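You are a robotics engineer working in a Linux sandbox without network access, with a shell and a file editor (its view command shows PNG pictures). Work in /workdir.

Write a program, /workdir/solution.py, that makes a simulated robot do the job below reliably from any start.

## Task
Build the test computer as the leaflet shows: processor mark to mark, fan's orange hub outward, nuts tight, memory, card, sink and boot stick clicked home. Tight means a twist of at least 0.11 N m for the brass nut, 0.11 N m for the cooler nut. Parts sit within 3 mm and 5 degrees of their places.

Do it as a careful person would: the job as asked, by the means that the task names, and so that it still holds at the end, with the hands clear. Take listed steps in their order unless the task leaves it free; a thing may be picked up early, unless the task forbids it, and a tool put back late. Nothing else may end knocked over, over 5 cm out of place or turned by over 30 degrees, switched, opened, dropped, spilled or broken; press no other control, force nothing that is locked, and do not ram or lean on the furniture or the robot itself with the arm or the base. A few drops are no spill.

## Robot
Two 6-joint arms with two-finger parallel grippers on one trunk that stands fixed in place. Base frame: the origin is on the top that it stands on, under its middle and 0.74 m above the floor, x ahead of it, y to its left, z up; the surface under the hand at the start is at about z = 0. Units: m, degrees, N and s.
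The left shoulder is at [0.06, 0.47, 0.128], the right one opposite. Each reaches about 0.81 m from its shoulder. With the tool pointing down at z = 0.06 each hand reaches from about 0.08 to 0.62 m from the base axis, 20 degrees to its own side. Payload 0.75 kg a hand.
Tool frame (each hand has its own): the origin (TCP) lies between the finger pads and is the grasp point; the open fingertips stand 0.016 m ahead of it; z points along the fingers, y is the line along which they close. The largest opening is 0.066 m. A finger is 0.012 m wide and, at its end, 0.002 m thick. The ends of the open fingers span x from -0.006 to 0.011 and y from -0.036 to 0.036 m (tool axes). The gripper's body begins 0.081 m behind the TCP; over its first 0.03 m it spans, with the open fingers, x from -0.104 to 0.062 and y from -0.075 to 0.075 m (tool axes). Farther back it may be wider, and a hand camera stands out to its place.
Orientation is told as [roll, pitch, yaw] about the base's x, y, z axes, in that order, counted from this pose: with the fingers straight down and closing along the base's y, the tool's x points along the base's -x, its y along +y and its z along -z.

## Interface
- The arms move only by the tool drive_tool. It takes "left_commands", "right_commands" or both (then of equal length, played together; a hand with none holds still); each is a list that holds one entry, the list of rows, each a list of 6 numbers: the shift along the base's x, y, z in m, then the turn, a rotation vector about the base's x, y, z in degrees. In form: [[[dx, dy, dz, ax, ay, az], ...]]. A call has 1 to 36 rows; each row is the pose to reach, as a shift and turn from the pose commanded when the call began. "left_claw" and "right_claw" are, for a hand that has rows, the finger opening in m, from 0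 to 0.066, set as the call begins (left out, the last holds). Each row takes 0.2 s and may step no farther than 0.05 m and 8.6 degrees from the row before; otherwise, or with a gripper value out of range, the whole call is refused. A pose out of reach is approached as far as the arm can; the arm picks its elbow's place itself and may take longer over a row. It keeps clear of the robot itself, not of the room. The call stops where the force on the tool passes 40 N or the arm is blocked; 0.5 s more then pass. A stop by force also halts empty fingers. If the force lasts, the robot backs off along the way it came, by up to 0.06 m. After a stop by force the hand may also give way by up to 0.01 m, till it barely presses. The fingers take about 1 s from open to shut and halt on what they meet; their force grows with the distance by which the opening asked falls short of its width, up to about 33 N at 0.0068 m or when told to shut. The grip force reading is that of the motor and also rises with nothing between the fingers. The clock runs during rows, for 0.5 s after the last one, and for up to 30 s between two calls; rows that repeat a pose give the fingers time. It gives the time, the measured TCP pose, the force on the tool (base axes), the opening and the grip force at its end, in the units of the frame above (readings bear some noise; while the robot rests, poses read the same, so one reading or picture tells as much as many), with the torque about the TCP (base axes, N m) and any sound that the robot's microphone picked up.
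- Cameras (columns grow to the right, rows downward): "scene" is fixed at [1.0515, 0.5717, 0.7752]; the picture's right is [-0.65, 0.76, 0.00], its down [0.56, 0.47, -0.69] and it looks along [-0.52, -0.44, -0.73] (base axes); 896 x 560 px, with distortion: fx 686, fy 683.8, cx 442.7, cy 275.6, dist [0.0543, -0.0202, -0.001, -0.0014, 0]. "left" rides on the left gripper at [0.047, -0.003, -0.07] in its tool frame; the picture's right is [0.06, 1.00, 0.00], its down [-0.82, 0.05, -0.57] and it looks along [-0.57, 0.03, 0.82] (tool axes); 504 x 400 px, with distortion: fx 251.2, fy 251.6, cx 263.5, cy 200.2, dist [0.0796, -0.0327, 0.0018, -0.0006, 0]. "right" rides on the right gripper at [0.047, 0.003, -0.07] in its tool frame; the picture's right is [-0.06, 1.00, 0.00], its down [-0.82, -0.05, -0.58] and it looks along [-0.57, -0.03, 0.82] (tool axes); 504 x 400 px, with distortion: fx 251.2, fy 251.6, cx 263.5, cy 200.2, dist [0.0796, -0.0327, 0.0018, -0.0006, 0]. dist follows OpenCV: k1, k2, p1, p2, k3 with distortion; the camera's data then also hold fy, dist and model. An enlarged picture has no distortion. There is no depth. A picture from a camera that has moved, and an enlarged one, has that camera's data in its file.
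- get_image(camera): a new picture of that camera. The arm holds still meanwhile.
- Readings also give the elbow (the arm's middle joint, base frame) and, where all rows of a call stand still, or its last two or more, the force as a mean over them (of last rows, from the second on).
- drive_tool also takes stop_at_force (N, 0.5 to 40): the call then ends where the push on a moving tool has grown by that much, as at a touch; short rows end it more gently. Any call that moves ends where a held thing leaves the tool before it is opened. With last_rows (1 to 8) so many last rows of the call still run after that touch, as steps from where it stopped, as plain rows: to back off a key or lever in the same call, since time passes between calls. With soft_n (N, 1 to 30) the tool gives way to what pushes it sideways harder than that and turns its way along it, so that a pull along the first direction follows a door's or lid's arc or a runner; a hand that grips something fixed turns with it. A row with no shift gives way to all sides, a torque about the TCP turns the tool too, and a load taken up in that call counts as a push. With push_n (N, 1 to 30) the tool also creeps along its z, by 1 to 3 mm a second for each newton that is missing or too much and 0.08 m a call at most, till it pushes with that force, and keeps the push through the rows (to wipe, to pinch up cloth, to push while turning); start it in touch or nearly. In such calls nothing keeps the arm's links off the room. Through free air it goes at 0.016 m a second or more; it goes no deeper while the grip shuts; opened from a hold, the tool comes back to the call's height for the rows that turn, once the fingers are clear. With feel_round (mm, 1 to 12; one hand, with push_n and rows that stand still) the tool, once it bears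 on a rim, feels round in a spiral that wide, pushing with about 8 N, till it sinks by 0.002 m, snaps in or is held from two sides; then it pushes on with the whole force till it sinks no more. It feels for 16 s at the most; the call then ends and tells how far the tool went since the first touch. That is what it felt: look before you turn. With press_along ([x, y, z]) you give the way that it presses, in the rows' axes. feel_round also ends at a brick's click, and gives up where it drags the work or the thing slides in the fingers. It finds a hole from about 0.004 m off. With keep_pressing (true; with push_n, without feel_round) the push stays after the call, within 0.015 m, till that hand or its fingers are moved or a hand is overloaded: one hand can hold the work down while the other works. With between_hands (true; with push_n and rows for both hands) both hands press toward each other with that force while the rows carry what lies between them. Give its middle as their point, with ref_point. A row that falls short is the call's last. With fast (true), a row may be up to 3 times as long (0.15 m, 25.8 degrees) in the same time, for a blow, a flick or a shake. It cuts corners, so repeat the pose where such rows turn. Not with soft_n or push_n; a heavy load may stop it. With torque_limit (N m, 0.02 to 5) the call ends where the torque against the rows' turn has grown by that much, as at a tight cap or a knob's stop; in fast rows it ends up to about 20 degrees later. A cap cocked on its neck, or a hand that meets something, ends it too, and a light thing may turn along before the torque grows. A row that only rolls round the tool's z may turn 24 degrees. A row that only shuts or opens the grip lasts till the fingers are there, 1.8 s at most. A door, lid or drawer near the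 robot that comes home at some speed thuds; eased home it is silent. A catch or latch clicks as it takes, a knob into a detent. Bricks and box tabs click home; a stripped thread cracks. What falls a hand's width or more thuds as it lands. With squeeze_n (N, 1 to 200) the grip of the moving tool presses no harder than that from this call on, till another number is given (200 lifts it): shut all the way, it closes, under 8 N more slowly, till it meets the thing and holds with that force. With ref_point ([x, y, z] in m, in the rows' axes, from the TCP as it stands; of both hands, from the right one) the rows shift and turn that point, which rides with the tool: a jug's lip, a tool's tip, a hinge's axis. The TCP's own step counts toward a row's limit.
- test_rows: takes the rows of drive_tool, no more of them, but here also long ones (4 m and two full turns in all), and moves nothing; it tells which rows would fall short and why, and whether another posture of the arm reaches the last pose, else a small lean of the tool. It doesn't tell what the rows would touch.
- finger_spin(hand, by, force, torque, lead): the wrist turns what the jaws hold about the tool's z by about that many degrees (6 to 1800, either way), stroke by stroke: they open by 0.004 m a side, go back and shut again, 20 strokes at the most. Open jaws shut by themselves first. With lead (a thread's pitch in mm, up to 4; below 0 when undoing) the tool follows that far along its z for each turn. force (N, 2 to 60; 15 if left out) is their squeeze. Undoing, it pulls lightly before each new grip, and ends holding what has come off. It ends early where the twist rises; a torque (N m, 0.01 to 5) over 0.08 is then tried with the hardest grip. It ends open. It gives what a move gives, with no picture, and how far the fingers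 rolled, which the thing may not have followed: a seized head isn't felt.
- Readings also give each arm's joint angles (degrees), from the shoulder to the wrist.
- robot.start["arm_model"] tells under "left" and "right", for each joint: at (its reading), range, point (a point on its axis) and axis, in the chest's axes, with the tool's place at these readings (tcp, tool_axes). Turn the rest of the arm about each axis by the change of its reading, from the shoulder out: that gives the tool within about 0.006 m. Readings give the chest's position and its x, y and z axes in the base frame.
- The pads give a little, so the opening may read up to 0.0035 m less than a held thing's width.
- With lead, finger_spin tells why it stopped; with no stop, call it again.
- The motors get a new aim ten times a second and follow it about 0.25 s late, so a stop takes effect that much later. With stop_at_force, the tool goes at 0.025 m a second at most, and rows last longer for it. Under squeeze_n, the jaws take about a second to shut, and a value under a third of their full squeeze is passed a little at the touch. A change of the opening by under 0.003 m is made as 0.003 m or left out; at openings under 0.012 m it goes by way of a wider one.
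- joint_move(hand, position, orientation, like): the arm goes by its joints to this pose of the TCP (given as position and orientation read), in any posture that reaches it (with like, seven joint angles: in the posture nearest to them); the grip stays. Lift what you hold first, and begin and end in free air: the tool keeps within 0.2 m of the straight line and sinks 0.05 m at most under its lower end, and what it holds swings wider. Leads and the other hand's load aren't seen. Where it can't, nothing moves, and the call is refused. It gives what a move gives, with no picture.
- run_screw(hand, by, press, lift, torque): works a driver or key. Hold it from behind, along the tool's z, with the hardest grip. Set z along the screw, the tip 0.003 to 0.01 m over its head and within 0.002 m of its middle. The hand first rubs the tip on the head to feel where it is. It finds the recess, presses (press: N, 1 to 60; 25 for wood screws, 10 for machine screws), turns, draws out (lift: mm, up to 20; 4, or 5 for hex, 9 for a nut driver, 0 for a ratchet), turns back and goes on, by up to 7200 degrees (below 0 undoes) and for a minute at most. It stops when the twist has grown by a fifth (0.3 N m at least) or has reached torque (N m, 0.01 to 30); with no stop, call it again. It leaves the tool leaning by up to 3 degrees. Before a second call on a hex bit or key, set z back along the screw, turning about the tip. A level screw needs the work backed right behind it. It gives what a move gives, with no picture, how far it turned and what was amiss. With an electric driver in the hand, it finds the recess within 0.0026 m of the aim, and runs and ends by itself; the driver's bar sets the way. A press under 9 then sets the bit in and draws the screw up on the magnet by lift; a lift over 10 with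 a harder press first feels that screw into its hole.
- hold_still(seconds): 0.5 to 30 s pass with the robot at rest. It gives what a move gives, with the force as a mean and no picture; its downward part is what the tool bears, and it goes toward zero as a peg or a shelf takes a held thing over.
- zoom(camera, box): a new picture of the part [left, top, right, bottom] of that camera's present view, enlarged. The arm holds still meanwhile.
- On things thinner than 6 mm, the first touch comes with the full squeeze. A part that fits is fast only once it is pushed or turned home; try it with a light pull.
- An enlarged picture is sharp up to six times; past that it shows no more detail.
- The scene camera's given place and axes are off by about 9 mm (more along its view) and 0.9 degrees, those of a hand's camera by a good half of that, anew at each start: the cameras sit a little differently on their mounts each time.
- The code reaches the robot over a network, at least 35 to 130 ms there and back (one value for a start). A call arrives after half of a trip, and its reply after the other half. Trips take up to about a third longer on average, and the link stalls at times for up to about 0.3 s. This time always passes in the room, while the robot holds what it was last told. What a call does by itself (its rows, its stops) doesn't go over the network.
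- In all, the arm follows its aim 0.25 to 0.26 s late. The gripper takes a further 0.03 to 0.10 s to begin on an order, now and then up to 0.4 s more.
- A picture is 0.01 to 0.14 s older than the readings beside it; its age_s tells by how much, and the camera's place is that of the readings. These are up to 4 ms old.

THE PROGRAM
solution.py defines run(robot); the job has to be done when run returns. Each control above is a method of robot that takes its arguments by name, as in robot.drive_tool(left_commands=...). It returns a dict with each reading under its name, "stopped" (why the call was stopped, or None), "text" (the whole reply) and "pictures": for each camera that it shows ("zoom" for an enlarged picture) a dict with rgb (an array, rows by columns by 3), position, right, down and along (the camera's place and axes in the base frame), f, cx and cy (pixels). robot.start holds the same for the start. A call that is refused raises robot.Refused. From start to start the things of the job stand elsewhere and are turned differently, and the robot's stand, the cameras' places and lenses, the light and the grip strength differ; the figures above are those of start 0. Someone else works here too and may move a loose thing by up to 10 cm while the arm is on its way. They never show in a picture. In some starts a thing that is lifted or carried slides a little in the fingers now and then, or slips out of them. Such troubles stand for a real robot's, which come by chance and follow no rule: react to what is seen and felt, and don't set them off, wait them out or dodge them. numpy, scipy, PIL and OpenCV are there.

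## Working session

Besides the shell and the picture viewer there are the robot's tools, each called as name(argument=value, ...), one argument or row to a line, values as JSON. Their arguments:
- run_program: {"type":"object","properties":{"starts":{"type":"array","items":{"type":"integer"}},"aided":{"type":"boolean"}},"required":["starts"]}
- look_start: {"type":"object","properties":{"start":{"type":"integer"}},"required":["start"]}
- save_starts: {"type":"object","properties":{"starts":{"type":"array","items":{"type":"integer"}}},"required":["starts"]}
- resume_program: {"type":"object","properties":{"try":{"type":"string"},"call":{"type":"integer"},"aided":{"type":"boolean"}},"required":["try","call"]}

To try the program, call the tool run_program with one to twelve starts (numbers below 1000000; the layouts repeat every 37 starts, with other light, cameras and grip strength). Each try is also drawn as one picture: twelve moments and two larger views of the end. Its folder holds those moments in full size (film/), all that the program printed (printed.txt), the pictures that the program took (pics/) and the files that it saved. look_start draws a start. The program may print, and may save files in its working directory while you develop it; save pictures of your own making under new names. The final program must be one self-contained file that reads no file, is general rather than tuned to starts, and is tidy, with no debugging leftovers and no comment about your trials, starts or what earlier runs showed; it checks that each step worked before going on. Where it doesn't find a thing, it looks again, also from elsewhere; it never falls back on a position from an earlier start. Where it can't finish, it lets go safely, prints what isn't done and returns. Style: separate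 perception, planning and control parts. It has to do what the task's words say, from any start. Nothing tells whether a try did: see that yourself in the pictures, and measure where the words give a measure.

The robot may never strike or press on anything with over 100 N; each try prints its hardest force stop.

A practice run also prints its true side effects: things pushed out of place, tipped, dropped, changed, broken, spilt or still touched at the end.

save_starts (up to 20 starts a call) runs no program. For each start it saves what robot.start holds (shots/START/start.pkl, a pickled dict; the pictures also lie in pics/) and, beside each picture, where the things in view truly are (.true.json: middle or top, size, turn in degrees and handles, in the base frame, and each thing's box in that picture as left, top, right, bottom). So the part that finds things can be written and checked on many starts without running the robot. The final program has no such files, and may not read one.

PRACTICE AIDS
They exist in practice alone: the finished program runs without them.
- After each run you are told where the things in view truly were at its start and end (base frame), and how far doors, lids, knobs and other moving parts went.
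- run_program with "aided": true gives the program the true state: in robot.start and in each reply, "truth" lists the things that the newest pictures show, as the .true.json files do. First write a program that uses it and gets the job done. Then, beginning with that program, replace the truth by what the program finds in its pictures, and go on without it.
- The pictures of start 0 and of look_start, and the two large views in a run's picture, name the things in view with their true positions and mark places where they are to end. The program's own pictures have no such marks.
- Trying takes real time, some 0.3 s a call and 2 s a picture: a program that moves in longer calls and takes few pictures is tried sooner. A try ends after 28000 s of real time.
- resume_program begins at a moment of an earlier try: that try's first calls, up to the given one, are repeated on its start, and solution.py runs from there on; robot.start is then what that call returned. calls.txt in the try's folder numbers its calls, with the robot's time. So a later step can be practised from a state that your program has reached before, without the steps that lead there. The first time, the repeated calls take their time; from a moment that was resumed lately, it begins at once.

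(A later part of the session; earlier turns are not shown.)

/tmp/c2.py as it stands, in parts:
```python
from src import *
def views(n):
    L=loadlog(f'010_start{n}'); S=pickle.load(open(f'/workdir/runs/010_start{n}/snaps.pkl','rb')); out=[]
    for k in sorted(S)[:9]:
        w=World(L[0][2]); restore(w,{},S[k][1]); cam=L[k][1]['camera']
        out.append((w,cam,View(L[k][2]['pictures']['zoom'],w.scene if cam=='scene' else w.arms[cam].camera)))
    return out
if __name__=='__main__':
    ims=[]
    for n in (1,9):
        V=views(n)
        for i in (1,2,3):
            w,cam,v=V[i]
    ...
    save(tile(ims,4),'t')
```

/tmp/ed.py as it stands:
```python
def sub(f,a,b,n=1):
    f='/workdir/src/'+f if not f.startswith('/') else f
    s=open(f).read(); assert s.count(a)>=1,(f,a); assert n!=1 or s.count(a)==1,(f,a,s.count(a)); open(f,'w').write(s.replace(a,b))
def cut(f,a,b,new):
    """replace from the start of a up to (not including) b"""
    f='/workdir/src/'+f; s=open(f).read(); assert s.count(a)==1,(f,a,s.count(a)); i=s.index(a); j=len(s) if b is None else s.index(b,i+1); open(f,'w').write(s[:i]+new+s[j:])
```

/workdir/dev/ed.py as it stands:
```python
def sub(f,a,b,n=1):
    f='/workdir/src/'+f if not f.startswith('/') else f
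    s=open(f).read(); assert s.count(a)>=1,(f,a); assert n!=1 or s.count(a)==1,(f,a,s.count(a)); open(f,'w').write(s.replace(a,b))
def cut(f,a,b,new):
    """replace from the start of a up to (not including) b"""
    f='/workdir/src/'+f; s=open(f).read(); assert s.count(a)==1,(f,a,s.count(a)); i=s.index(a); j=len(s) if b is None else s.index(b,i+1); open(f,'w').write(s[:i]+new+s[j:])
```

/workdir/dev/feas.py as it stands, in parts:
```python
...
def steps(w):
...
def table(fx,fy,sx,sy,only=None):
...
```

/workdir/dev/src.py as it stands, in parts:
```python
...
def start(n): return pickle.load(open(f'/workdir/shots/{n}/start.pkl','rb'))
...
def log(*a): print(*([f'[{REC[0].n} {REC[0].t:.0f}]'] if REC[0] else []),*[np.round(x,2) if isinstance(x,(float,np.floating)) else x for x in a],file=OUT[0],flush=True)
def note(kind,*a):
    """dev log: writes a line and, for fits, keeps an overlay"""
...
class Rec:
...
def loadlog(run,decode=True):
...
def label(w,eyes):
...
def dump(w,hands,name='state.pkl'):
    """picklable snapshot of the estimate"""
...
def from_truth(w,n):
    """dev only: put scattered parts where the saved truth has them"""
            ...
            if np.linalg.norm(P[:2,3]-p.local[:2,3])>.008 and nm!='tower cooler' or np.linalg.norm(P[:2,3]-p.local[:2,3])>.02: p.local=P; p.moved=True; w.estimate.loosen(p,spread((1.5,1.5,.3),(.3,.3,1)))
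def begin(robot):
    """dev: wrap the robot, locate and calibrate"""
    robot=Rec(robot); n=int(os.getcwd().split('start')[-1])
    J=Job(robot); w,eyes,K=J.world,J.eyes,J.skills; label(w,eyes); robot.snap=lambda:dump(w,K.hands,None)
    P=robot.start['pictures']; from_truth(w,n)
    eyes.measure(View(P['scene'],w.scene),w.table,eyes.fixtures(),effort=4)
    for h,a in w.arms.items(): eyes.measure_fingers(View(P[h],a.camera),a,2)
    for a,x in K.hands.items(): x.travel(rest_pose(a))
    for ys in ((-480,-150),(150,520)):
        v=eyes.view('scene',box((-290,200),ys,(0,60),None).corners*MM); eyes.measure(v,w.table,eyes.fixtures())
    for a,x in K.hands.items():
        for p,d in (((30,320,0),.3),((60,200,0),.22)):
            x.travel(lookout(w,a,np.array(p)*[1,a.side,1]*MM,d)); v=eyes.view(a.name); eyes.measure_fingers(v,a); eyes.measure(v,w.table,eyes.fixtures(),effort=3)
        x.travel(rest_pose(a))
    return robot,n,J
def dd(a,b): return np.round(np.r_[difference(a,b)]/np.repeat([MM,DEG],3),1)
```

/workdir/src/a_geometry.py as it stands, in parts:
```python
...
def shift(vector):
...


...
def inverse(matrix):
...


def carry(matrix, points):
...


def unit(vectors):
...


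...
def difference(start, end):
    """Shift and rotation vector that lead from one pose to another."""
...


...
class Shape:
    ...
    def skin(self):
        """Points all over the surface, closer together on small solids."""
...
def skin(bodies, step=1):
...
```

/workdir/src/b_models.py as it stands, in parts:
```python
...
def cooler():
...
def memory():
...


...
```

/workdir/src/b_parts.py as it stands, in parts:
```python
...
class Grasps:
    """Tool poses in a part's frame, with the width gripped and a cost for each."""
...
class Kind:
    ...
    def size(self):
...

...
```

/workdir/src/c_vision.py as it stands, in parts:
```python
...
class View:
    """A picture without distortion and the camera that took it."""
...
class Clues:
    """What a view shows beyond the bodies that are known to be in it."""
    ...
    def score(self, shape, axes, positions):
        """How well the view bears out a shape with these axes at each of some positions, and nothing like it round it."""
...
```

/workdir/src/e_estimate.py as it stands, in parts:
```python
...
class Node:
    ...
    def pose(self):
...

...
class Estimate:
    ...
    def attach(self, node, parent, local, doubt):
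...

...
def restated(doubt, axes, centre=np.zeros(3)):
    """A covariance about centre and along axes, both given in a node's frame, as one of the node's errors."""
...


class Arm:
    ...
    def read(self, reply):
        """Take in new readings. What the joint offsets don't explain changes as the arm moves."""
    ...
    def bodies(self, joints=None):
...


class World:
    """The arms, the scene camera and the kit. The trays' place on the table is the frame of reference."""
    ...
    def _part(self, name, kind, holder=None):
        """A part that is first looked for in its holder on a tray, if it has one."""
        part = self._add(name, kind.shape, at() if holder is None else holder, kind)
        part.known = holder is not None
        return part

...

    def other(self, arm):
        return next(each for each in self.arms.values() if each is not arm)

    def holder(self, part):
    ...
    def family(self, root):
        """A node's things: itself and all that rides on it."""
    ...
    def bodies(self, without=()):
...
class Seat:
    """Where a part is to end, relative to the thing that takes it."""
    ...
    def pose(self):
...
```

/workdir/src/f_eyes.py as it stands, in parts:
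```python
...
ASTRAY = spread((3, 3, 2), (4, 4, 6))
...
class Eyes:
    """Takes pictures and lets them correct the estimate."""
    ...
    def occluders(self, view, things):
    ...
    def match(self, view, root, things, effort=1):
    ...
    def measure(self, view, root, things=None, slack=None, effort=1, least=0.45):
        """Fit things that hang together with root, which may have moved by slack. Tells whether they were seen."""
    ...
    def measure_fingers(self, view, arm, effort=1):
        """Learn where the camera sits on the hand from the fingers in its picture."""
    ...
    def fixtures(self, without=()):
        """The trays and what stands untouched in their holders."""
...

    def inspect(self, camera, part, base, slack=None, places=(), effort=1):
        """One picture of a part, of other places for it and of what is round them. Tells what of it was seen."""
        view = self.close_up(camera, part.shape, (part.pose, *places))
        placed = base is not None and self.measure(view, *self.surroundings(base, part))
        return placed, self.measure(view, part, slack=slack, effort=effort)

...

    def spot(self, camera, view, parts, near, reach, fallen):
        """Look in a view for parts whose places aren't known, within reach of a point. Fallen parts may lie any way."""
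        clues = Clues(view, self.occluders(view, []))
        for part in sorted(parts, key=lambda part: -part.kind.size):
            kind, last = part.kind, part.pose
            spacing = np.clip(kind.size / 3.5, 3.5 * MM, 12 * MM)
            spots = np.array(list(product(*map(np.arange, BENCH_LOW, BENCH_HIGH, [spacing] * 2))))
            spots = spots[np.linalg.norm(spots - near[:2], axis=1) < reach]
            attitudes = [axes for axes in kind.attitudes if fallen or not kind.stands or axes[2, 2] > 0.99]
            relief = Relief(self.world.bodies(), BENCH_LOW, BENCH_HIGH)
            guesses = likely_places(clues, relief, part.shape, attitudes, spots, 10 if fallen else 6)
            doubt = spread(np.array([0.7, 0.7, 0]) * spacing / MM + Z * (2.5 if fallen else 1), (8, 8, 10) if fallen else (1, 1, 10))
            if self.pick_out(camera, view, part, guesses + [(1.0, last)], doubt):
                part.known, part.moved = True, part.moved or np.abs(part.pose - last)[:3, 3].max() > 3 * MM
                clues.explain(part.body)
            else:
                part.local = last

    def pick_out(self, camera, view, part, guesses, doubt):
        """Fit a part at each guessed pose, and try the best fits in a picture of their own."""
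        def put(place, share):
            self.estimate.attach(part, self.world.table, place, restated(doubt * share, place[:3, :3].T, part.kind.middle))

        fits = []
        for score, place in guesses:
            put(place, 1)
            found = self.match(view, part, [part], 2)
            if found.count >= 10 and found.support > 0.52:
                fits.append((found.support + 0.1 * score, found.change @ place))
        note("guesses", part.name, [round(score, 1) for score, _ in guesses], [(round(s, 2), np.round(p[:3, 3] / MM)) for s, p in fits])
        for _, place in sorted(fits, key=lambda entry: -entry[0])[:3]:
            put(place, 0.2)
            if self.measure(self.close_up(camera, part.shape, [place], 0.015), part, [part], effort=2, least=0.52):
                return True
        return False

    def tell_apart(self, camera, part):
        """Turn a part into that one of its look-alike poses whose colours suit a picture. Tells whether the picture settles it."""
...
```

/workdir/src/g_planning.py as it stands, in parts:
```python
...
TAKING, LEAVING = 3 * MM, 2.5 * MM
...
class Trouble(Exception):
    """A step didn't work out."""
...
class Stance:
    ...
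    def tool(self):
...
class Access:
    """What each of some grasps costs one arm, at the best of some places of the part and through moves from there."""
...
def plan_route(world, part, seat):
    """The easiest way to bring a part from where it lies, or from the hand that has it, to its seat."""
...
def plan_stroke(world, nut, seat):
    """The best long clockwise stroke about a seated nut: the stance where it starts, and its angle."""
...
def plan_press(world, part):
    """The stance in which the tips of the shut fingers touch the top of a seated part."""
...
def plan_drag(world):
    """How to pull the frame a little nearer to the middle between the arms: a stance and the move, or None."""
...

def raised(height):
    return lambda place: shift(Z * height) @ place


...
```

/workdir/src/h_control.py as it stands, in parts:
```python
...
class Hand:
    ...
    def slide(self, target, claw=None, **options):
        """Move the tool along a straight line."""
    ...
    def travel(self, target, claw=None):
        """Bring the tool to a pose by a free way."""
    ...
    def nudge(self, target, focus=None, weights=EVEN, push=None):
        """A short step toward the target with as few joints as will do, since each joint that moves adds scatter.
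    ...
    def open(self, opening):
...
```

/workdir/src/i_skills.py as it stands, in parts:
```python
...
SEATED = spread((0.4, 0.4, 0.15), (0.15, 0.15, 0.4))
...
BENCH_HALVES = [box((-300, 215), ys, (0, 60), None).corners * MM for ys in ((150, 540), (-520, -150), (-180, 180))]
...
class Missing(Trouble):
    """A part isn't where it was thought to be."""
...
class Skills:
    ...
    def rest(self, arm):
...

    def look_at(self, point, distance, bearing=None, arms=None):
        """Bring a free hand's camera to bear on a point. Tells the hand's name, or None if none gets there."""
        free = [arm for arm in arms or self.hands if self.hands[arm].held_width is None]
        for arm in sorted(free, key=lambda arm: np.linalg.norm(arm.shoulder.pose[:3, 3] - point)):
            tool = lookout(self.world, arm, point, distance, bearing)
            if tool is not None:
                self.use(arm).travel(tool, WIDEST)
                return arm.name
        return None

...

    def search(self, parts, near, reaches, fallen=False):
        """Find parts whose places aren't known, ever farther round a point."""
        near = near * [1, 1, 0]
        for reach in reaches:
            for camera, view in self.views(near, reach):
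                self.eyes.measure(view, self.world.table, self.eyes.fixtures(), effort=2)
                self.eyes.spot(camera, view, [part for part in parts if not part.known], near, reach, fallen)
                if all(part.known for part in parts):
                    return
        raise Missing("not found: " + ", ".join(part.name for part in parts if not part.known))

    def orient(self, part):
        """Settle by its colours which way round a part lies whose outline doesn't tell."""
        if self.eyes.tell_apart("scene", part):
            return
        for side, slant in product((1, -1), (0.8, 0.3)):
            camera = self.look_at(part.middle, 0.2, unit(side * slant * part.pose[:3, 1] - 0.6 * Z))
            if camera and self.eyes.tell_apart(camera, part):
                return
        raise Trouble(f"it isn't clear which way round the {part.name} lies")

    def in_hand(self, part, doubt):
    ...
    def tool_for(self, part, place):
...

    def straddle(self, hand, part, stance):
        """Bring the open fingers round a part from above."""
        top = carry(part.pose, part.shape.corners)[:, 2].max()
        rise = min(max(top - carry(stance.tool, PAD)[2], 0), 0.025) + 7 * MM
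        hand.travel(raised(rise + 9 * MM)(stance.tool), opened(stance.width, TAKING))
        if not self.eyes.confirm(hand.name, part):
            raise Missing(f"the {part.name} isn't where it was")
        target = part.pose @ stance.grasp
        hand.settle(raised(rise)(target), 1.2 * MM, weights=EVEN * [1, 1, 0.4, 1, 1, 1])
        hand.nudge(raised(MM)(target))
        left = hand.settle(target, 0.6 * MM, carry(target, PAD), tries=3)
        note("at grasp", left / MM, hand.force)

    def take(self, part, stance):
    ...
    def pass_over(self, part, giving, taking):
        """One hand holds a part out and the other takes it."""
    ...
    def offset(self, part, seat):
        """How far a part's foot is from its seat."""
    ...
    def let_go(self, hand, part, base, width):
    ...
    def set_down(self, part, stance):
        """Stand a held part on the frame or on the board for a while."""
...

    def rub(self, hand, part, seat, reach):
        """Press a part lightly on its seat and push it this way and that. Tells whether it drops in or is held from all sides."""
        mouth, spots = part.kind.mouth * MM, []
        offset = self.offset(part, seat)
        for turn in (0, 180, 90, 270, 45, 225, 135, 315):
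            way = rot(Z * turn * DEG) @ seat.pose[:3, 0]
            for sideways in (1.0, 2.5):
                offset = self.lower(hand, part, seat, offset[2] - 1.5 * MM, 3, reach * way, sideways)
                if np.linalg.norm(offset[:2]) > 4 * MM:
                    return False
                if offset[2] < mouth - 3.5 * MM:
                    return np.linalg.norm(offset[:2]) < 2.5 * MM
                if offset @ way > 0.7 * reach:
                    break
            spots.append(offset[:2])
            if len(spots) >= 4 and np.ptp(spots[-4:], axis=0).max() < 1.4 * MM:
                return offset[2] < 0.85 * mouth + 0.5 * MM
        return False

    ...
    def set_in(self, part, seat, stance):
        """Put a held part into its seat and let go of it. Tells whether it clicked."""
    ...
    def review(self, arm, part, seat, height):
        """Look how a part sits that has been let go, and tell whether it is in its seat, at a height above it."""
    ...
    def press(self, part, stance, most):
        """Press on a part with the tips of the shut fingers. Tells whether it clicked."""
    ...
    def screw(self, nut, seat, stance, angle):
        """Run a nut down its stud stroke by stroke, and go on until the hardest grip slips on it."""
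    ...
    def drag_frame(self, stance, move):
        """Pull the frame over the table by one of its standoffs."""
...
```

```bash
cd /workdir && cat > src/j_job.py <<'E'
# ======================================================================================
# The job, step by step as the leaflet shows it
# ======================================================================================

ATTEMPTS = 6


@dataclass(eq=False)
class Step:
    """A seat and the parts of which any one may go into it."""
    title: str
    parts: list
    seat: Seat


def leaflet_steps(world):
    frame, board = world.frame, world.board
    return ([Step("main board", [board], Seat(frame, at(0, -42, 25.6)))]
            + [Step("brass nut on the board", world.brass_nuts, Seat(frame, at(*spot, 25.6))) for spot in BOARD_STUDS]
            + [Step("coin cell", [world.coin], Seat(board, at(83, -5, 1.7))),
               Step("chipset sink", [world.sink], Seat(board, at(79, 45, 1.5))),
               Step("processor", [world.processor], Seat(board, at(20, 0, 2.75))),
               Step("contact frame", [world.contact_frame], Seat(board, at(20, 0, 0))),
               Step("tower cooler", [world.cooler], Seat(board, at(20, 0, 7.4)))]
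            + [Step("cooler nut", world.cooler_nuts, Seat(board, at(*spot, 18.4))) for spot in COOLER_STUDS]
            + [Step("fan", [world.fan], Seat(world.cooler, at(0, -33, 27)))]
            + [Step("memory stick", [stick], Seat(board, at(*MEMORY_SLOTS[slot], 2.7))) for stick, slot in zip(world.memory, (2, 0))]
            + [Step("video card", [world.card], Seat(board, at(-80, 20, 2.8))),
               Step("brass nut on the post", world.brass_nuts, Seat(frame, at(*POST, 139.6))),
               Step("boot stick", [world.boot_stick], Seat(board, at(83, -45.5, 3.7)))]
            + [Step("slim drive", [drive], Seat(frame, at(*bay, 16.3))) for drive, bay in zip(world.drives, BAYS)])


class Job:
    def __init__(self, robot):
        self.robot, self.world = robot, World(robot.start)
        self.eyes = Eyes(robot, self.world)
        self.skills = Skills(robot, self.world, self.eyes)
        self.steps = leaflet_steps(self.world)
        self.seated, self.done, self.unsure = {}, [], set()

    def calibrate(self):
        """Find the trays from the scene camera, then learn each arm's errors from its own camera's views of them."""
        world, eyes, skills = self.world, self.eyes, self.skills
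        pictures = self.robot.start["pictures"]
        views = (eyes.view("scene") if attempt else View(pictures["scene"], world.scene) for attempt in range(4))
        if not any(eyes.measure(view, world.table, eyes.fixtures(), effort=4 + 6 * attempt) for attempt, view in enumerate(views)):
            raise Trouble("the trays aren't seen")
        for arm in world.arms.values():
            eyes.measure_fingers(View(pictures[arm.name], arm.camera), arm, 2)
        for arm in world.arms.values():
            skills.rest(arm)
        for corners in BENCH_HALVES[:2]:
            eyes.measure(eyes.view("scene", corners), world.table, eyes.fixtures())
        for part in world.parts:
            part.known = part.known and eyes.inspect("scene", part, None, World.RESTING, least=0.55)[1]
        for arm in world.arms.values():
            for x, y, distance in ((0.05, 0.33, 0.3), (0.08, 0.2, 0.24)):
                point = np.array([x, y * arm.side, 0])
                if skills.look_at(point, distance, arms=[arm]):
                    view = eyes.view(arm.name)
                    eyes.measure_fingers(view, arm)
                    eyes.measure(view, world.table, eyes.fixtures(), effort=3)
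                    eyes.spot(arm.name, view, [part for part in world.parts if not part.known and part.kind.size < 0.03], point, 0.25)

    def survey(self):
        """Find the parts that aren't in their holders, and pull the frame within easy reach."""
        world, skills = self.world, self.skills
        self.calibrate()
        unknown = [part for part in world.parts if not part.known]
        if unknown:
            try:
                skills.search(unknown, world.cooler.middle if len(unknown) > 1 else unknown[0].middle, [2.0])
            except Missing as missing:
                print(missing)
        self.unsure = {part for part in world.parts if len(part.kind.twins) > 1 and (part.moved or not part.known)}
        note("SURVEY", [(part.name, dd(at(), part.pose)) for part in world.parts if part.moved or not part.known])
        drag = plan_drag(world)
        if drag:
            skills.drag_frame(*drag)

    def find(self, part, fallen):
        """Look for a part anew, first round the place where it was last."""
        part.known = False
        self.seated.pop(part, None)
        self.estimate.attach(part, self.world.table, part.pose, ASTRAY)
        self.skills.search([part], part.middle, [0.17, 2.0], fallen)
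        if len(part.kind.twins) > 1:
            self.unsure.add(part)

    @property
    def estimate(self):
        return self.world.estimate

    def choose(self, step):
        """Of the parts that fit a seat, the one that is easiest to bring there."""
        def cost(part):
            try:
                return plan_route(self.world, part, step.seat).cost if part.known else 1000
            except Trouble:
                return 500

        spare = [part for part in step.parts if part not in self.seated]
        return spare[0] if len(spare) == 1 else min(spare, key=cost)

    def bring(self, part, seat):
        """Carry a part to its seat, by way of the other hand or of a place to stand if need be. Tells the last stance."""
        world, skills = self.world, self.skills
        for _ in range(8):
            route = plan_route(world, part, seat)
            note("ROUTE", part.name, [(s.arm.name[0], round(s.cost), round(np.degrees(np.arccos(-s.tool[2, 2])))) for s in route.stances], route.in_air)
            first, second, last = route.stances[0], route.stances[1], route.stances[-1]
            if not world.holder(part):
                skills.take(part, first)
                if skills.has_slid(part, first):
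                    continue
            if route.in_air:
                skills.pass_over(part, second, route.stances[2])
                if not skills.has_slid(part, last):
                    return last
            elif last is second:
                return last
            else:
                skills.set_down(part, second)
        raise Trouble(f"the {part.name} doesn't get nearer to its place")

    def place(self, part, seat):
        """Put a part into its seat and click it home if it is of that kind."""
        world, skills, kind = self.world, self.skills, part.kind
        if part in self.unsure:
            skills.orient(part)
            self.unsure.discard(part)
        stance = self.bring(part, seat)
        seat = Seat(seat.base, inverse(seat.base.pose) @ stance.place)
        clicked = skills.set_in(part, seat, stance)
        sits = clicked or skills.review(stance.arm, part, seat, kind.snug * MM)
        if not clicked and not kind.screws and (sits == kind.clicks) and np.linalg.norm(skills.offset(part, seat)) < (kind.snug + 4) * MM:
            stance = plan_press(world, part)
            clicked = skills.press(part, stance, 48 if sits else 8)
            sits = clicked or skills.review(stance.arm, part, seat, kind.snug * MM)
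        if not sits or kind.clicks and not clicked:
            raise Trouble(f"the {part.name} isn't home")
        if clicked:
            self.estimate.attach(part, seat.base, seat.local, SEATED)
        self.seated[part] = seat

    def tighten(self, nut):
        """Turn a nut until it is felt to be tight and seen to be down."""
        seat = self.seated[nut]
        for attempt in range(3):
            stance, angle = plan_stroke(self.world, nut, seat)
            note("STROKE", stance.arm.name, angle / DEG, np.degrees(np.arccos(-stance.tool[2, 2])))
            tight = self.skills.screw(nut, seat, stance, angle)
            if self.skills.review(stance.arm, nut, seat, 0) and (tight or attempt):
                return
            if np.linalg.norm(self.skills.offset(nut, seat)[:2]) > 3 * MM:
                raise Missing(f"the {nut.name} isn't on its stud")
        raise Trouble(f"the {nut.name} doesn't come tight")

    def carry_out(self, step):
        """Do one step, and try again from how things then stand whenever it goes wrong."""
        part, fallen = self.choose(step), False
        for attempt in range(ATTEMPTS):
            try:
                if not part.known:
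                    self.find(part, fallen or attempt > 1)
                if part not in self.seated:
                    self.place(part, step.seat)
                if part.kind.screws:
                    self.tighten(part)
                self.done.append(step)
                return
            except Trouble as trouble:
                print(f"{step.title}: {trouble}")
                note("TROUBLE", repr(trouble))
                fallen = fallen or isinstance(trouble, Dropped) or part.parent is not self.world.table
                self.skills.withdraw()
                if isinstance(trouble, (Dropped, Missing)) and not self.skills.holds(part):
                    self.estimate.attach(part, self.world.table, part.pose, ASTRAY)
                    part.known = False
        raise Trouble(f"giving up on the {step.title}")

    def finish(self):
        """Put down what is still held, take the hands away and tell what isn't done."""
        for arm in self.world.arms.values():
            try:
                for part in self.world.family(arm.tool):
                    self.skills.put_aside(part)
                self.skills.rest(arm)
            except Trouble as trouble:
                print(trouble)
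        left = [step.title for step in self.steps if step not in self.done]
        print("Not done: " + ", ".join(left) if left else "The test computer is built.")

    def run(self):
        try:
            self.survey()
            for step in self.steps:
                self.carry_out(step)
        except Trouble as trouble:
            print(trouble)
        finally:
            self.finish()


def run(robot):
    Job(robot).run()
E
cat > /tmp/e1.py <<'E'
from ed import *
sub('f_eyes.py','def inspect(self, camera, part, base, slack=None, places=(), effort=1):','def inspect(self, camera, part, base, slack=None, places=(), effort=1, least=0.45):')
sub('f_eyes.py','self.measure(view, part, slack=slack, effort=effort)','self.measure(view, part, slack=slack, effort=effort, least=least)')
sub('f_eyes.py','''near, reach, fallen):''','''near, reach, fallen=False):''')
sub('f_eyes.py','''        clues = Clues(view, self.occluders(view, []))
''','''        clues = parts and Clues(view, self.occluders(view, []))
''')
sub('i_skills.py','''    def look_at(self''','''    def withdraw(self):
        """Lift the hands a little off whatever they were at."""
        for hand in self.hands.values():
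            if hand.tool[2, 3] < 0.17:
                try:
                    hand.slide(raised(0.025)(hand.tool))
                except Dropped as dropped:
                    print(dropped)

    def holds(self, part):
        arm = self.world.holder(part)
        return arm is not None and self.hands[arm].held_width is not None

    def look_at(self''')
sub('i_skills.py','''    def straddle(self''','''    def has_slid(self, part, stance):
        """Whether a part sits in the hand so far from the planned grasp that the plan no longer holds."""
        move, turn = difference(stance.grasp @ shift(PAD), inverse(part.local) @ shift(PAD))
        return np.linalg.norm(move) > 3.5 * MM or np.linalg.norm(turn) > 7 * DEG

    def straddle(self''')
sub('i_skills.py','''    def rub(self''','''    def put_aside(self, part):
        """Lay a held part on the bare table."""
        hand = self.hands[self.world.holder(part)]
        if self.holds(part):
            place = plan_aside(self.world, part)
            hand.travel(self.tool_for(part, raised(0.02)(place)))
            hand.nudge(self.tool_for(part, raised(3 * MM)(place)))
            hand.nudge(self.tool_for(part, place), push=-Z)
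        self.let_go(hand, part, self.world.table, hand.arm.opening + 0.01)

    def rub(self''')
sub('g_planning.py','''def raised(height)''','''def plan_aside(world, part):
    """A free place on the table for a held part, the way up that it is now, that its hand can reach."""
    arm, obstacles = world.holder(part), world.bodies(world.family(part))
    held = Grasps(inverse(part.local)[None], np.array([arm.opening]), np.zeros(1), {0: True})
    axes = max(part.kind.attitudes, key=lambda axes: axes[2] @ part.pose[2, :3])
    height = -(part.shape.corners @ axes[2]).min()
    places = [at(x, y * arm.side, yaw=yaw) @ pose(axes, Z * height)
              for x, y, yaw in product((-240, -160, -80, 0, 80), (300, 380, 510), range(0, 360, 30))]
    places = [place for place in places if gap(carry(place, part.shape.skin[::4]) + 5 * MM * Z, obstacles, 4 * MM) >= 4 * MM]
    stance = Access(arm, part.kind, held, places, [raised(0), raised(0.02)], obstacles, LEAVING).stance(0) if places else None
    if stance is None or stance.cost == np.inf:
        raise Trouble(f"no place to put the {part.name} down")
    return stance.place


def raised(height)''')
s=open('/workdir/dev/src.py').read(); i=s.index('def begin(robot)'); j=s.index('def dd(')
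s=s[:i]+'''def begin(robot):
    """dev: wrap the robot"""
    robot=Rec(robot); n=int(os.getcwd().split('start')[-1])
    J=Job(robot); label(J.world,J.eyes); robot.snap=lambda:dump(J.world,J.skills.hands,None)
    return robot,n,J
'''+s[j:]
open('/workdir/dev/src.py','w').write(s)
E
./py /tmp/e1.py; cat > /tmp/c7.py <<'E'
# offline test of spot + twins with a fake robot that crops the recorded picture
import sys; sys.path.insert(0,'/tmp')
from c2 import *
import src
class Fake:
    def __init__(s,start): s.start=start
    def zoom(s,camera,box):
        v=s.v; p=s.plain; sc=v.f/p.f; b=(np.array(box,float).reshape(2,2)-p.centre)*sc+v.centre; k=min(v.size[0]/(b[1,0]-b[0,0]),2.5)
        M=np.array([[k,0,-k*b[0,0]],[0,k,-k*b[0,1]]]); im=cv2.warpAffine(v.rgb,M,tuple(map(int,v.size)),flags=cv2.INTER_CUBIC)
        return {'pictures':{'zoom':dict(rgb=im,f=v.f*k,cx=(v.centre[0]-b[0,0])*k,cy=(v.centre[1]-b[0,1])*k)}}
src.note=lambda k,*a: print('    ',k,*a) if k in('twins',) else None
for n in (0,1,3,5,9,12):
    V=views(n); st=loadlog(f'010_start{n}',False)[0][2]
    for i in (1,3,0):
        w,cam,v=V[i]; R=Fake(st); E=Eyes(R,w); R.v=v; R.plain=E.plain[cam]; t0=time.time()
        loose=w.brass_nuts+w.cooler_nuts+[w.sink]+([w.fan,w.cooler] if cam=='scene' else [])
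        if i==0: loose=[w.card]
        for t in w.brass_nuts+w.cooler_nuts+[w.sink]: t.local=at(); t.known=False
        for t in loose: t.known=False; t.moved=False
        if cam!='scene': from_truth(w,n)
        E.spot(cam,v,loose,np.zeros(3),2.)
        print(n,cam,f'{time.time()-t0:.0f}s',' '.join(f'{t.name[-7:]}{dd(at(),t.pose)[[0,1,2,5] if i else slice(6)].round().astype(int)}' for t in loose if t.known))
        if i==1:
            for t in (w.fan,w.processor,w.memory[0]):
                if t.known: print('      settled',E.tell_apart(cam,t),dd(at(),t.pose)[5])
    w=World(st); from_truth(w,n); print('   truth',' '.join(f'{t.name[-7:]}{dd(at(),t.pose)[[0,1,2,5]].round().astype(int)}' for t in w.brass_nuts+w.cooler_nuts+[w.sink,w.fan,w.cooler] if t.moved))
E
time ./py /tmp/c7.py 2>&1 | grep -v "memory\|processor" | cut -c1-260
```

```text
0 scene 9s ass nut[145 258   4   0] ass nut[145 222   4   0] et sink[  90  302    4 -180] fan[-217  272    0  112]
     twins fan scene [ 156.53 -156.53] 181
      settled True 112.2
      settled True -0.2
      settled True 0.0
0 left 6s 
0 scene 5s eo card[-112 -340    5    0    0    0]
   truth ass nut[145 222   4   0] ass nut[145 259   4   0] ler nut[145 333   4   0] ler nut[145 370   4   0] et sink[ 90 300   4   0] fan[-218  273    0  112]
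1 scene 10s ass nut[145 259   4   0] ass nut[148 292   4   0] ass nut[ 79 297   4   0] ler nut[145 334   4   0] ler nut[ 43 454   0   0] et sink[143 371   4  86] fan[-258  279    0  166]  cooler[-90 375   4   0]
     twins fan scene [ 200.57 -200.57] 204
      settled True 166.3
      settled True -0.1
      settled True 0.3
1 left 5s ass nut[ 79 297   4   0] ass nut[145 259   4   0] ass nut[ 42 454   0   0] ler nut[144 333   4   0] et sink[143 371   4  86]
1 scene 5s 
   truth ass nut[148 292   4   0] ass nut[145 259   4   0] ler nut[145 333   4   0] ler nut[ 43 454   0   0] et sink[143 371   4 -94] fan[-258  279    0  166]
3 scene 9s ass nut[143 222   4   0] ass nut[-52 431   4   0] ler nut[-108  433    4    0] ler nut[143 334   4   0] et sink[ 89 302   4   0] fan[-89 235   4   0]  cooler[-100  332    4  164]
     twins fan scene [ 89. -89.] 89
      settled True 0.5
      settled True 0.4
      settled True 0.7
3 left 5s ass nut[146 222   4   0] et sink[ 90 301   4 180]
3 scene 5s eo card[-112 -340    4    0    0    0]
   truth ass nut[145 222   4   0] ass nut[154 454   0   0] ler nut[145 333   4   0] ler nut[-109  433    4    0] et sink[ 90 300   4   0]  cooler[-100  333    4  164]
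5 scene 8s et sink[ 90 302   4   0] fan[-243  277    0   34]  cooler[-90 375   4   0]
     twins fan scene [-103.  103.] 103
      settled True -146.4
      settled False -0.1
      settled True 0.0
5 left 5s ass nut[145 223   4   0] ass nut[145 259   4   0] ass nut[145 296   4   0] ler nut[145 333   4   0] ler nut[145 370   4   0] et sink[ 90 300   4   0]
5 scene 4s eo card[-114 -340    4    0    0    0]
   truth ass nut[145 222   4   0] ass nut[145 259   4   0] ler nut[145 333   4   0] ler nut[145 370   4   0] et sink[ 90 300   4   0] fan[-243  277    0 -146]
9 scene 6s ass nut[180 186   0   0] ler nut[145 370   4   0] ler nut[145 333   4   0] et sink[ 91 302   4   0] fan[-90 235   4   0]  cooler[-90 375   5   0]
     twins fan scene [ 59.74 -59.74] 63
      settled True -0.1
      settled False -0.1
      settled True 0.1
9 left 4s ass nut[181 186   0   0] ass nut[147 296   4   0] ass nut[147 259   4   0] ler nut[147 333   4   0] et sink[ 91 296   4  -1]
9 scene 2s eo card[-113 -340    4    0    0    0]
   truth ass nut[179 186   0   1] ass nut[144 260   4   1] ler nut[143 334   4   1] ler nut[143 370   4   1] et sink[ 88 301   4   0]
12 scene 6s ass nut[146 296   4   0] ler nut[132 470   0   0] et sink[ 92 299   4   1] fan[-90 235   4   0]  cooler[-90 375   5   0]
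     twins fan scene [-8.35  8.35] 11
      settled False -0.0
      settled False 0.8
      settled True -0.1
12 left 5s ass nut[145 259   4   0] ass nut[145 296   4   0] ass nut[145 222   4   0] ler nut[132 470   0   0] ler nut[145 370   4   0] et sink[ 90 300   4   0]
12 scene 3s eo card[-113 -340    4    0    0    0]
   truth ass nut[145 222   4   0] ass nut[145 259   4   0] ler nut[132 470   0   0] ler nut[145 370   4   0] et sink[ 90 300   4   0]
real	1m47.836s
user	1m48.490s
sys	0m1.901s
```

```bash
cd /workdir && cat > /tmp/e1.py <<'E'
from ed import *
sub('f_eyes.py','self.pick_out(camera, view, part, guesses + [(1.0, last)], doubt)','self.pick_out(camera, clues, part, [place for _, place in guesses] + [last], doubt)')
cut('f_eyes.py','    def pick_out(','        for _, place in sorted(fits','''    def pick_out(self, camera, clues, part, guesses, doubt):
        """Fit a part at each guessed pose, and try the best fits in a picture of their own."""
        def put(place, share):
            self.estimate.attach(part, self.world.table, place, restated(doubt * share, place[:3, :3].T, part.kind.middle))

        fits, rivals = [], {other.shape for other in self.world.parts if other.kind.size == part.kind.size}
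        for guess in guesses:
            put(guess, 1)
            found = self.match(clues.view, part, [part], 2)
            place = found.change @ guess
            colours = {shape: clues.score(shape, place[:3, :3], place[None, :3, 3])[0] for shape in rivals}
            note("guess", part.name, np.round(place[:3, 3] / MM), found.support, found.count, colours[part.shape], max(colours.values())) if found.support > 0.45 else None
            coloured = max(colours, key=colours.get) is part.shape and colours[part.shape] > (0.5 if found.count < 150 else -1)
            if found.count >= 10 and found.support > 0.52 and coloured:
                fits.append((found.support + 0.1 * colours[part.shape], place))
''')
sub('i_skills.py','''            if camera and self.eyes.tell_apart(camera, part):
                return
        raise Trouble(f"it isn't clear which way round the {part.name} lies")
''','''            if camera and self.eyes.tell_apart(camera, part):
                return
        print(f"It isn't clear which way round the {part.name} lies.")
''')
sub('i_skills.py','''        for side, slant in product((1, -1), (0.8, 0.3)):
            camera = self.look_at(part.middle, 0.2, unit(side * slant * part.pose[:3, 1] - 0.6 * Z))
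''','''        slant = 0.8 if part.shape.high[2] > 0.05 else 0.1
        for side, distance in ((1, 0.19), (-1, 0.19), (1, 0.25), (-1, 0.25)):
            camera = self.look_at(part.middle, distance, unit(side * slant * part.pose[:3, 1] - 0.6 * Z))
''')
sub('j_job.py','''        self.unsure = {part for part in world.parts if len(part.kind.twins) > 1 and (part.moved or not part.known)}
''','')
sub('j_job.py','''        self.seated, self.done, self.unsure = {}, [], set()''','''        self.estimate = self.world.estimate
        self.seated, self.done, self.oriented = {}, [], set()''')
cut('j_job.py','    def find(self','    def choose(','''    def lose(self, part):
        """Forget where a part is, but for a hint at where to look first."""
        self.estimate.attach(part, self.world.table, part.pose, ASTRAY)
        self.seated.pop(part, None)
        self.oriented.discard(part)
        part.known = False

''')
sub('j_job.py','''        if part in self.unsure:
            skills.orient(part)
            self.unsure.discard(part)
''','''        if len(kind.twins) > 1 and part not in self.oriented:
            skills.orient(part)
            self.oriented.add(part)
''')
sub('j_job.py','self.find(part, fallen or attempt > 1)','self.skills.search([part], part.middle, [0.17, 2.0], fallen or attempt > 1)')
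sub('j_job.py','''                    self.estimate.attach(part, self.world.table, part.pose, ASTRAY)
                    part.known = False
''','''                    self.lose(part)
''')
# a part that stands only on its flat sides is looked for flat too; slim holder parts are not
E
./py /tmp/e1.py; cat > solution.py <<'E'
import sys,os,traceback; sys.path.insert(0,'/workdir/dev')
from src import *
G1,G2,G3,G4=[0,1,2,14],[0,3,4,5,6,7,10],[0,7,8,9],[0,11,12,13,15,16,17]
PLAN={113:G1,114:G2,115:G3,116:G4,111:G2,117:G1,118:G4,119:G3,120:G2,121:G4,123:G3,124:G1}
def run(robot):
    robot,n,J=begin(robot)
    try: J.survey()
    except Exception as e: log('FAILED survey',traceback.format_exc()[-700:]); print('survey',repr(e)); return
    for i in PLAN[n]:
        log('=====',i,J.steps[i].title)
        try: J.carry_out(J.steps[i])
        except Exception as e:
            log('FAILED',traceback.format_exc()[-700:]); print(i,repr(e))
            try: J.finish()
            except Exception: log('FAILED finish',traceback.format_exc()[-700:]); return
            if i==0: return
        if robot.t>1100: break
    log('===== end'); J.finish()
E
python3 -m pyflakes --version 2>/dev/null; cat src/*.py > /tmp/all.py; python3 - <<'E'
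import ast,builtins,symtable
src=open('/tmp/all.py').read(); t=symtable.symtable(src,'all','exec'); top={s.get_name() for s in t.get_symbols() if s.is_assigned() or s.is_imported() or s.is_namespace()}|set(dir(builtins))|{'note','dd'}
def walk(t):
    for s in t.get_symbols():
        if s.is_global() and s.is_referenced() and s.get_name() not in top: print('undefined',s.get_name(),t.get_name())
    for c in t.get_children(): walk(c)
walk(t)
E
grep -n "\.depth\b" src/[g-j]*.py; for n in 111 113 114 115 116 117 118 119 120 121 123 124; do echo -n "$n:$((n%37)) "; done; time ./py dev/feas.py 450,-60,0,0 | cut -c1-900
```

```text
111:0 113:2 114:3 115:4 116:5 117:6 118:7 119:8 120:9 121:10 123:12 124:13 450 -60 0 0 total 668 115s: board:r4/2@15 nutA:NONE[r180@0 3](18s) nutB:NONE[r30@45 20](17s) coin:lr^12/3@30 sink:NONE(13s) cpu:lr19/3@30 cf:lr20/3@23(14s) cooler:lr13/2@23 cn+:NONE[l45@30 14](17s) cn-:NONE[r45@45 12](19s) fan:lr12/2@23 mem2:lr^13/4@30 mem0:lr^13/5@30 card:r4/2@15 nutP:NONE[l120@23 6](13s) boot:lr^13/3@38 dr1:l7/4@30 dr2:l4/3@23
real	1m55.829s
user	1m55.530s
sys	0m0.228s
```

```bash
cd /workdir && cat > /tmp/e1.py <<'E'
from ed import *
cut('i_skills.py','    def search(self','    def orient(','''    def search(self, part, reaches, fallen=False):
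        """Find a part ever farther round the place where it was last, and others of unknown place on the way."""
        near = part.middle * [1, 1, 0]
        for reach in reaches:
            for camera, view in self.views(near, reach):
                self.eyes.measure(view, self.world.table, self.eyes.fixtures(), effort=2)
                self.eyes.spot(camera, view, [part] if fallen else self.world.unknown, near, reach, fallen)
                if part.known:
                    return
        raise Missing(f"the {part.name} isn't found")

''')
sub('e_estimate.py','''    def other(self''','''    @property
    def unknown(self):
        return sorted((part for part in self.parts if not part.known), key=lambda part: -part.kind.size)

    def other(self''')
sub('e_estimate.py','at() if holder is None else holder','at(60, 320) if holder is None else holder')
sub('f_eyes.py','for part in sorted(parts, key=lambda part: -part.kind.size):','for part in parts:')
sub('j_job.py','''            part.known = part.known and eyes.inspect("scene", part, None, World.RESTING, least=0.55)[1]
''','''            if part.kind.size > 0.05:
                part.known = eyes.inspect("scene", part, None, World.RESTING, least=0.52)[1]
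''')
sub('j_job.py','[part for part in world.parts if not part.known and part.kind.size < 0.03], point, 0.25)','world.unknown, point, 0.25)')
cut('j_job.py','        unknown = [part','        note("SURVEY"','''        for part in world.unknown:
            try:
                part.known or skills.search(part, [2.0])
            except Missing as missing:
                print(missing)
''')
sub('j_job.py','self.skills.search([part], part.middle, [0.17, 2.0], fallen or attempt > 1)','self.skills.search(part, [0.17, 2.0], fallen or attempt > 1)')
E
./py /tmp/e1.py; ./py -c "
from src import *
w=World(start(0)); print([p.name for p in w.unknown],[len(p.kind.attitudes) for p in w.parts])"
```

```text
['chipset sink', 'brass nut', 'brass nut', 'brass nut', 'cooler nut', 'cooler nut'] [144, 26, 26, 26, 26, 26, 26, 72, 36, 144, 144, 72, 72, 72, 144, 144, 144, 144]
```

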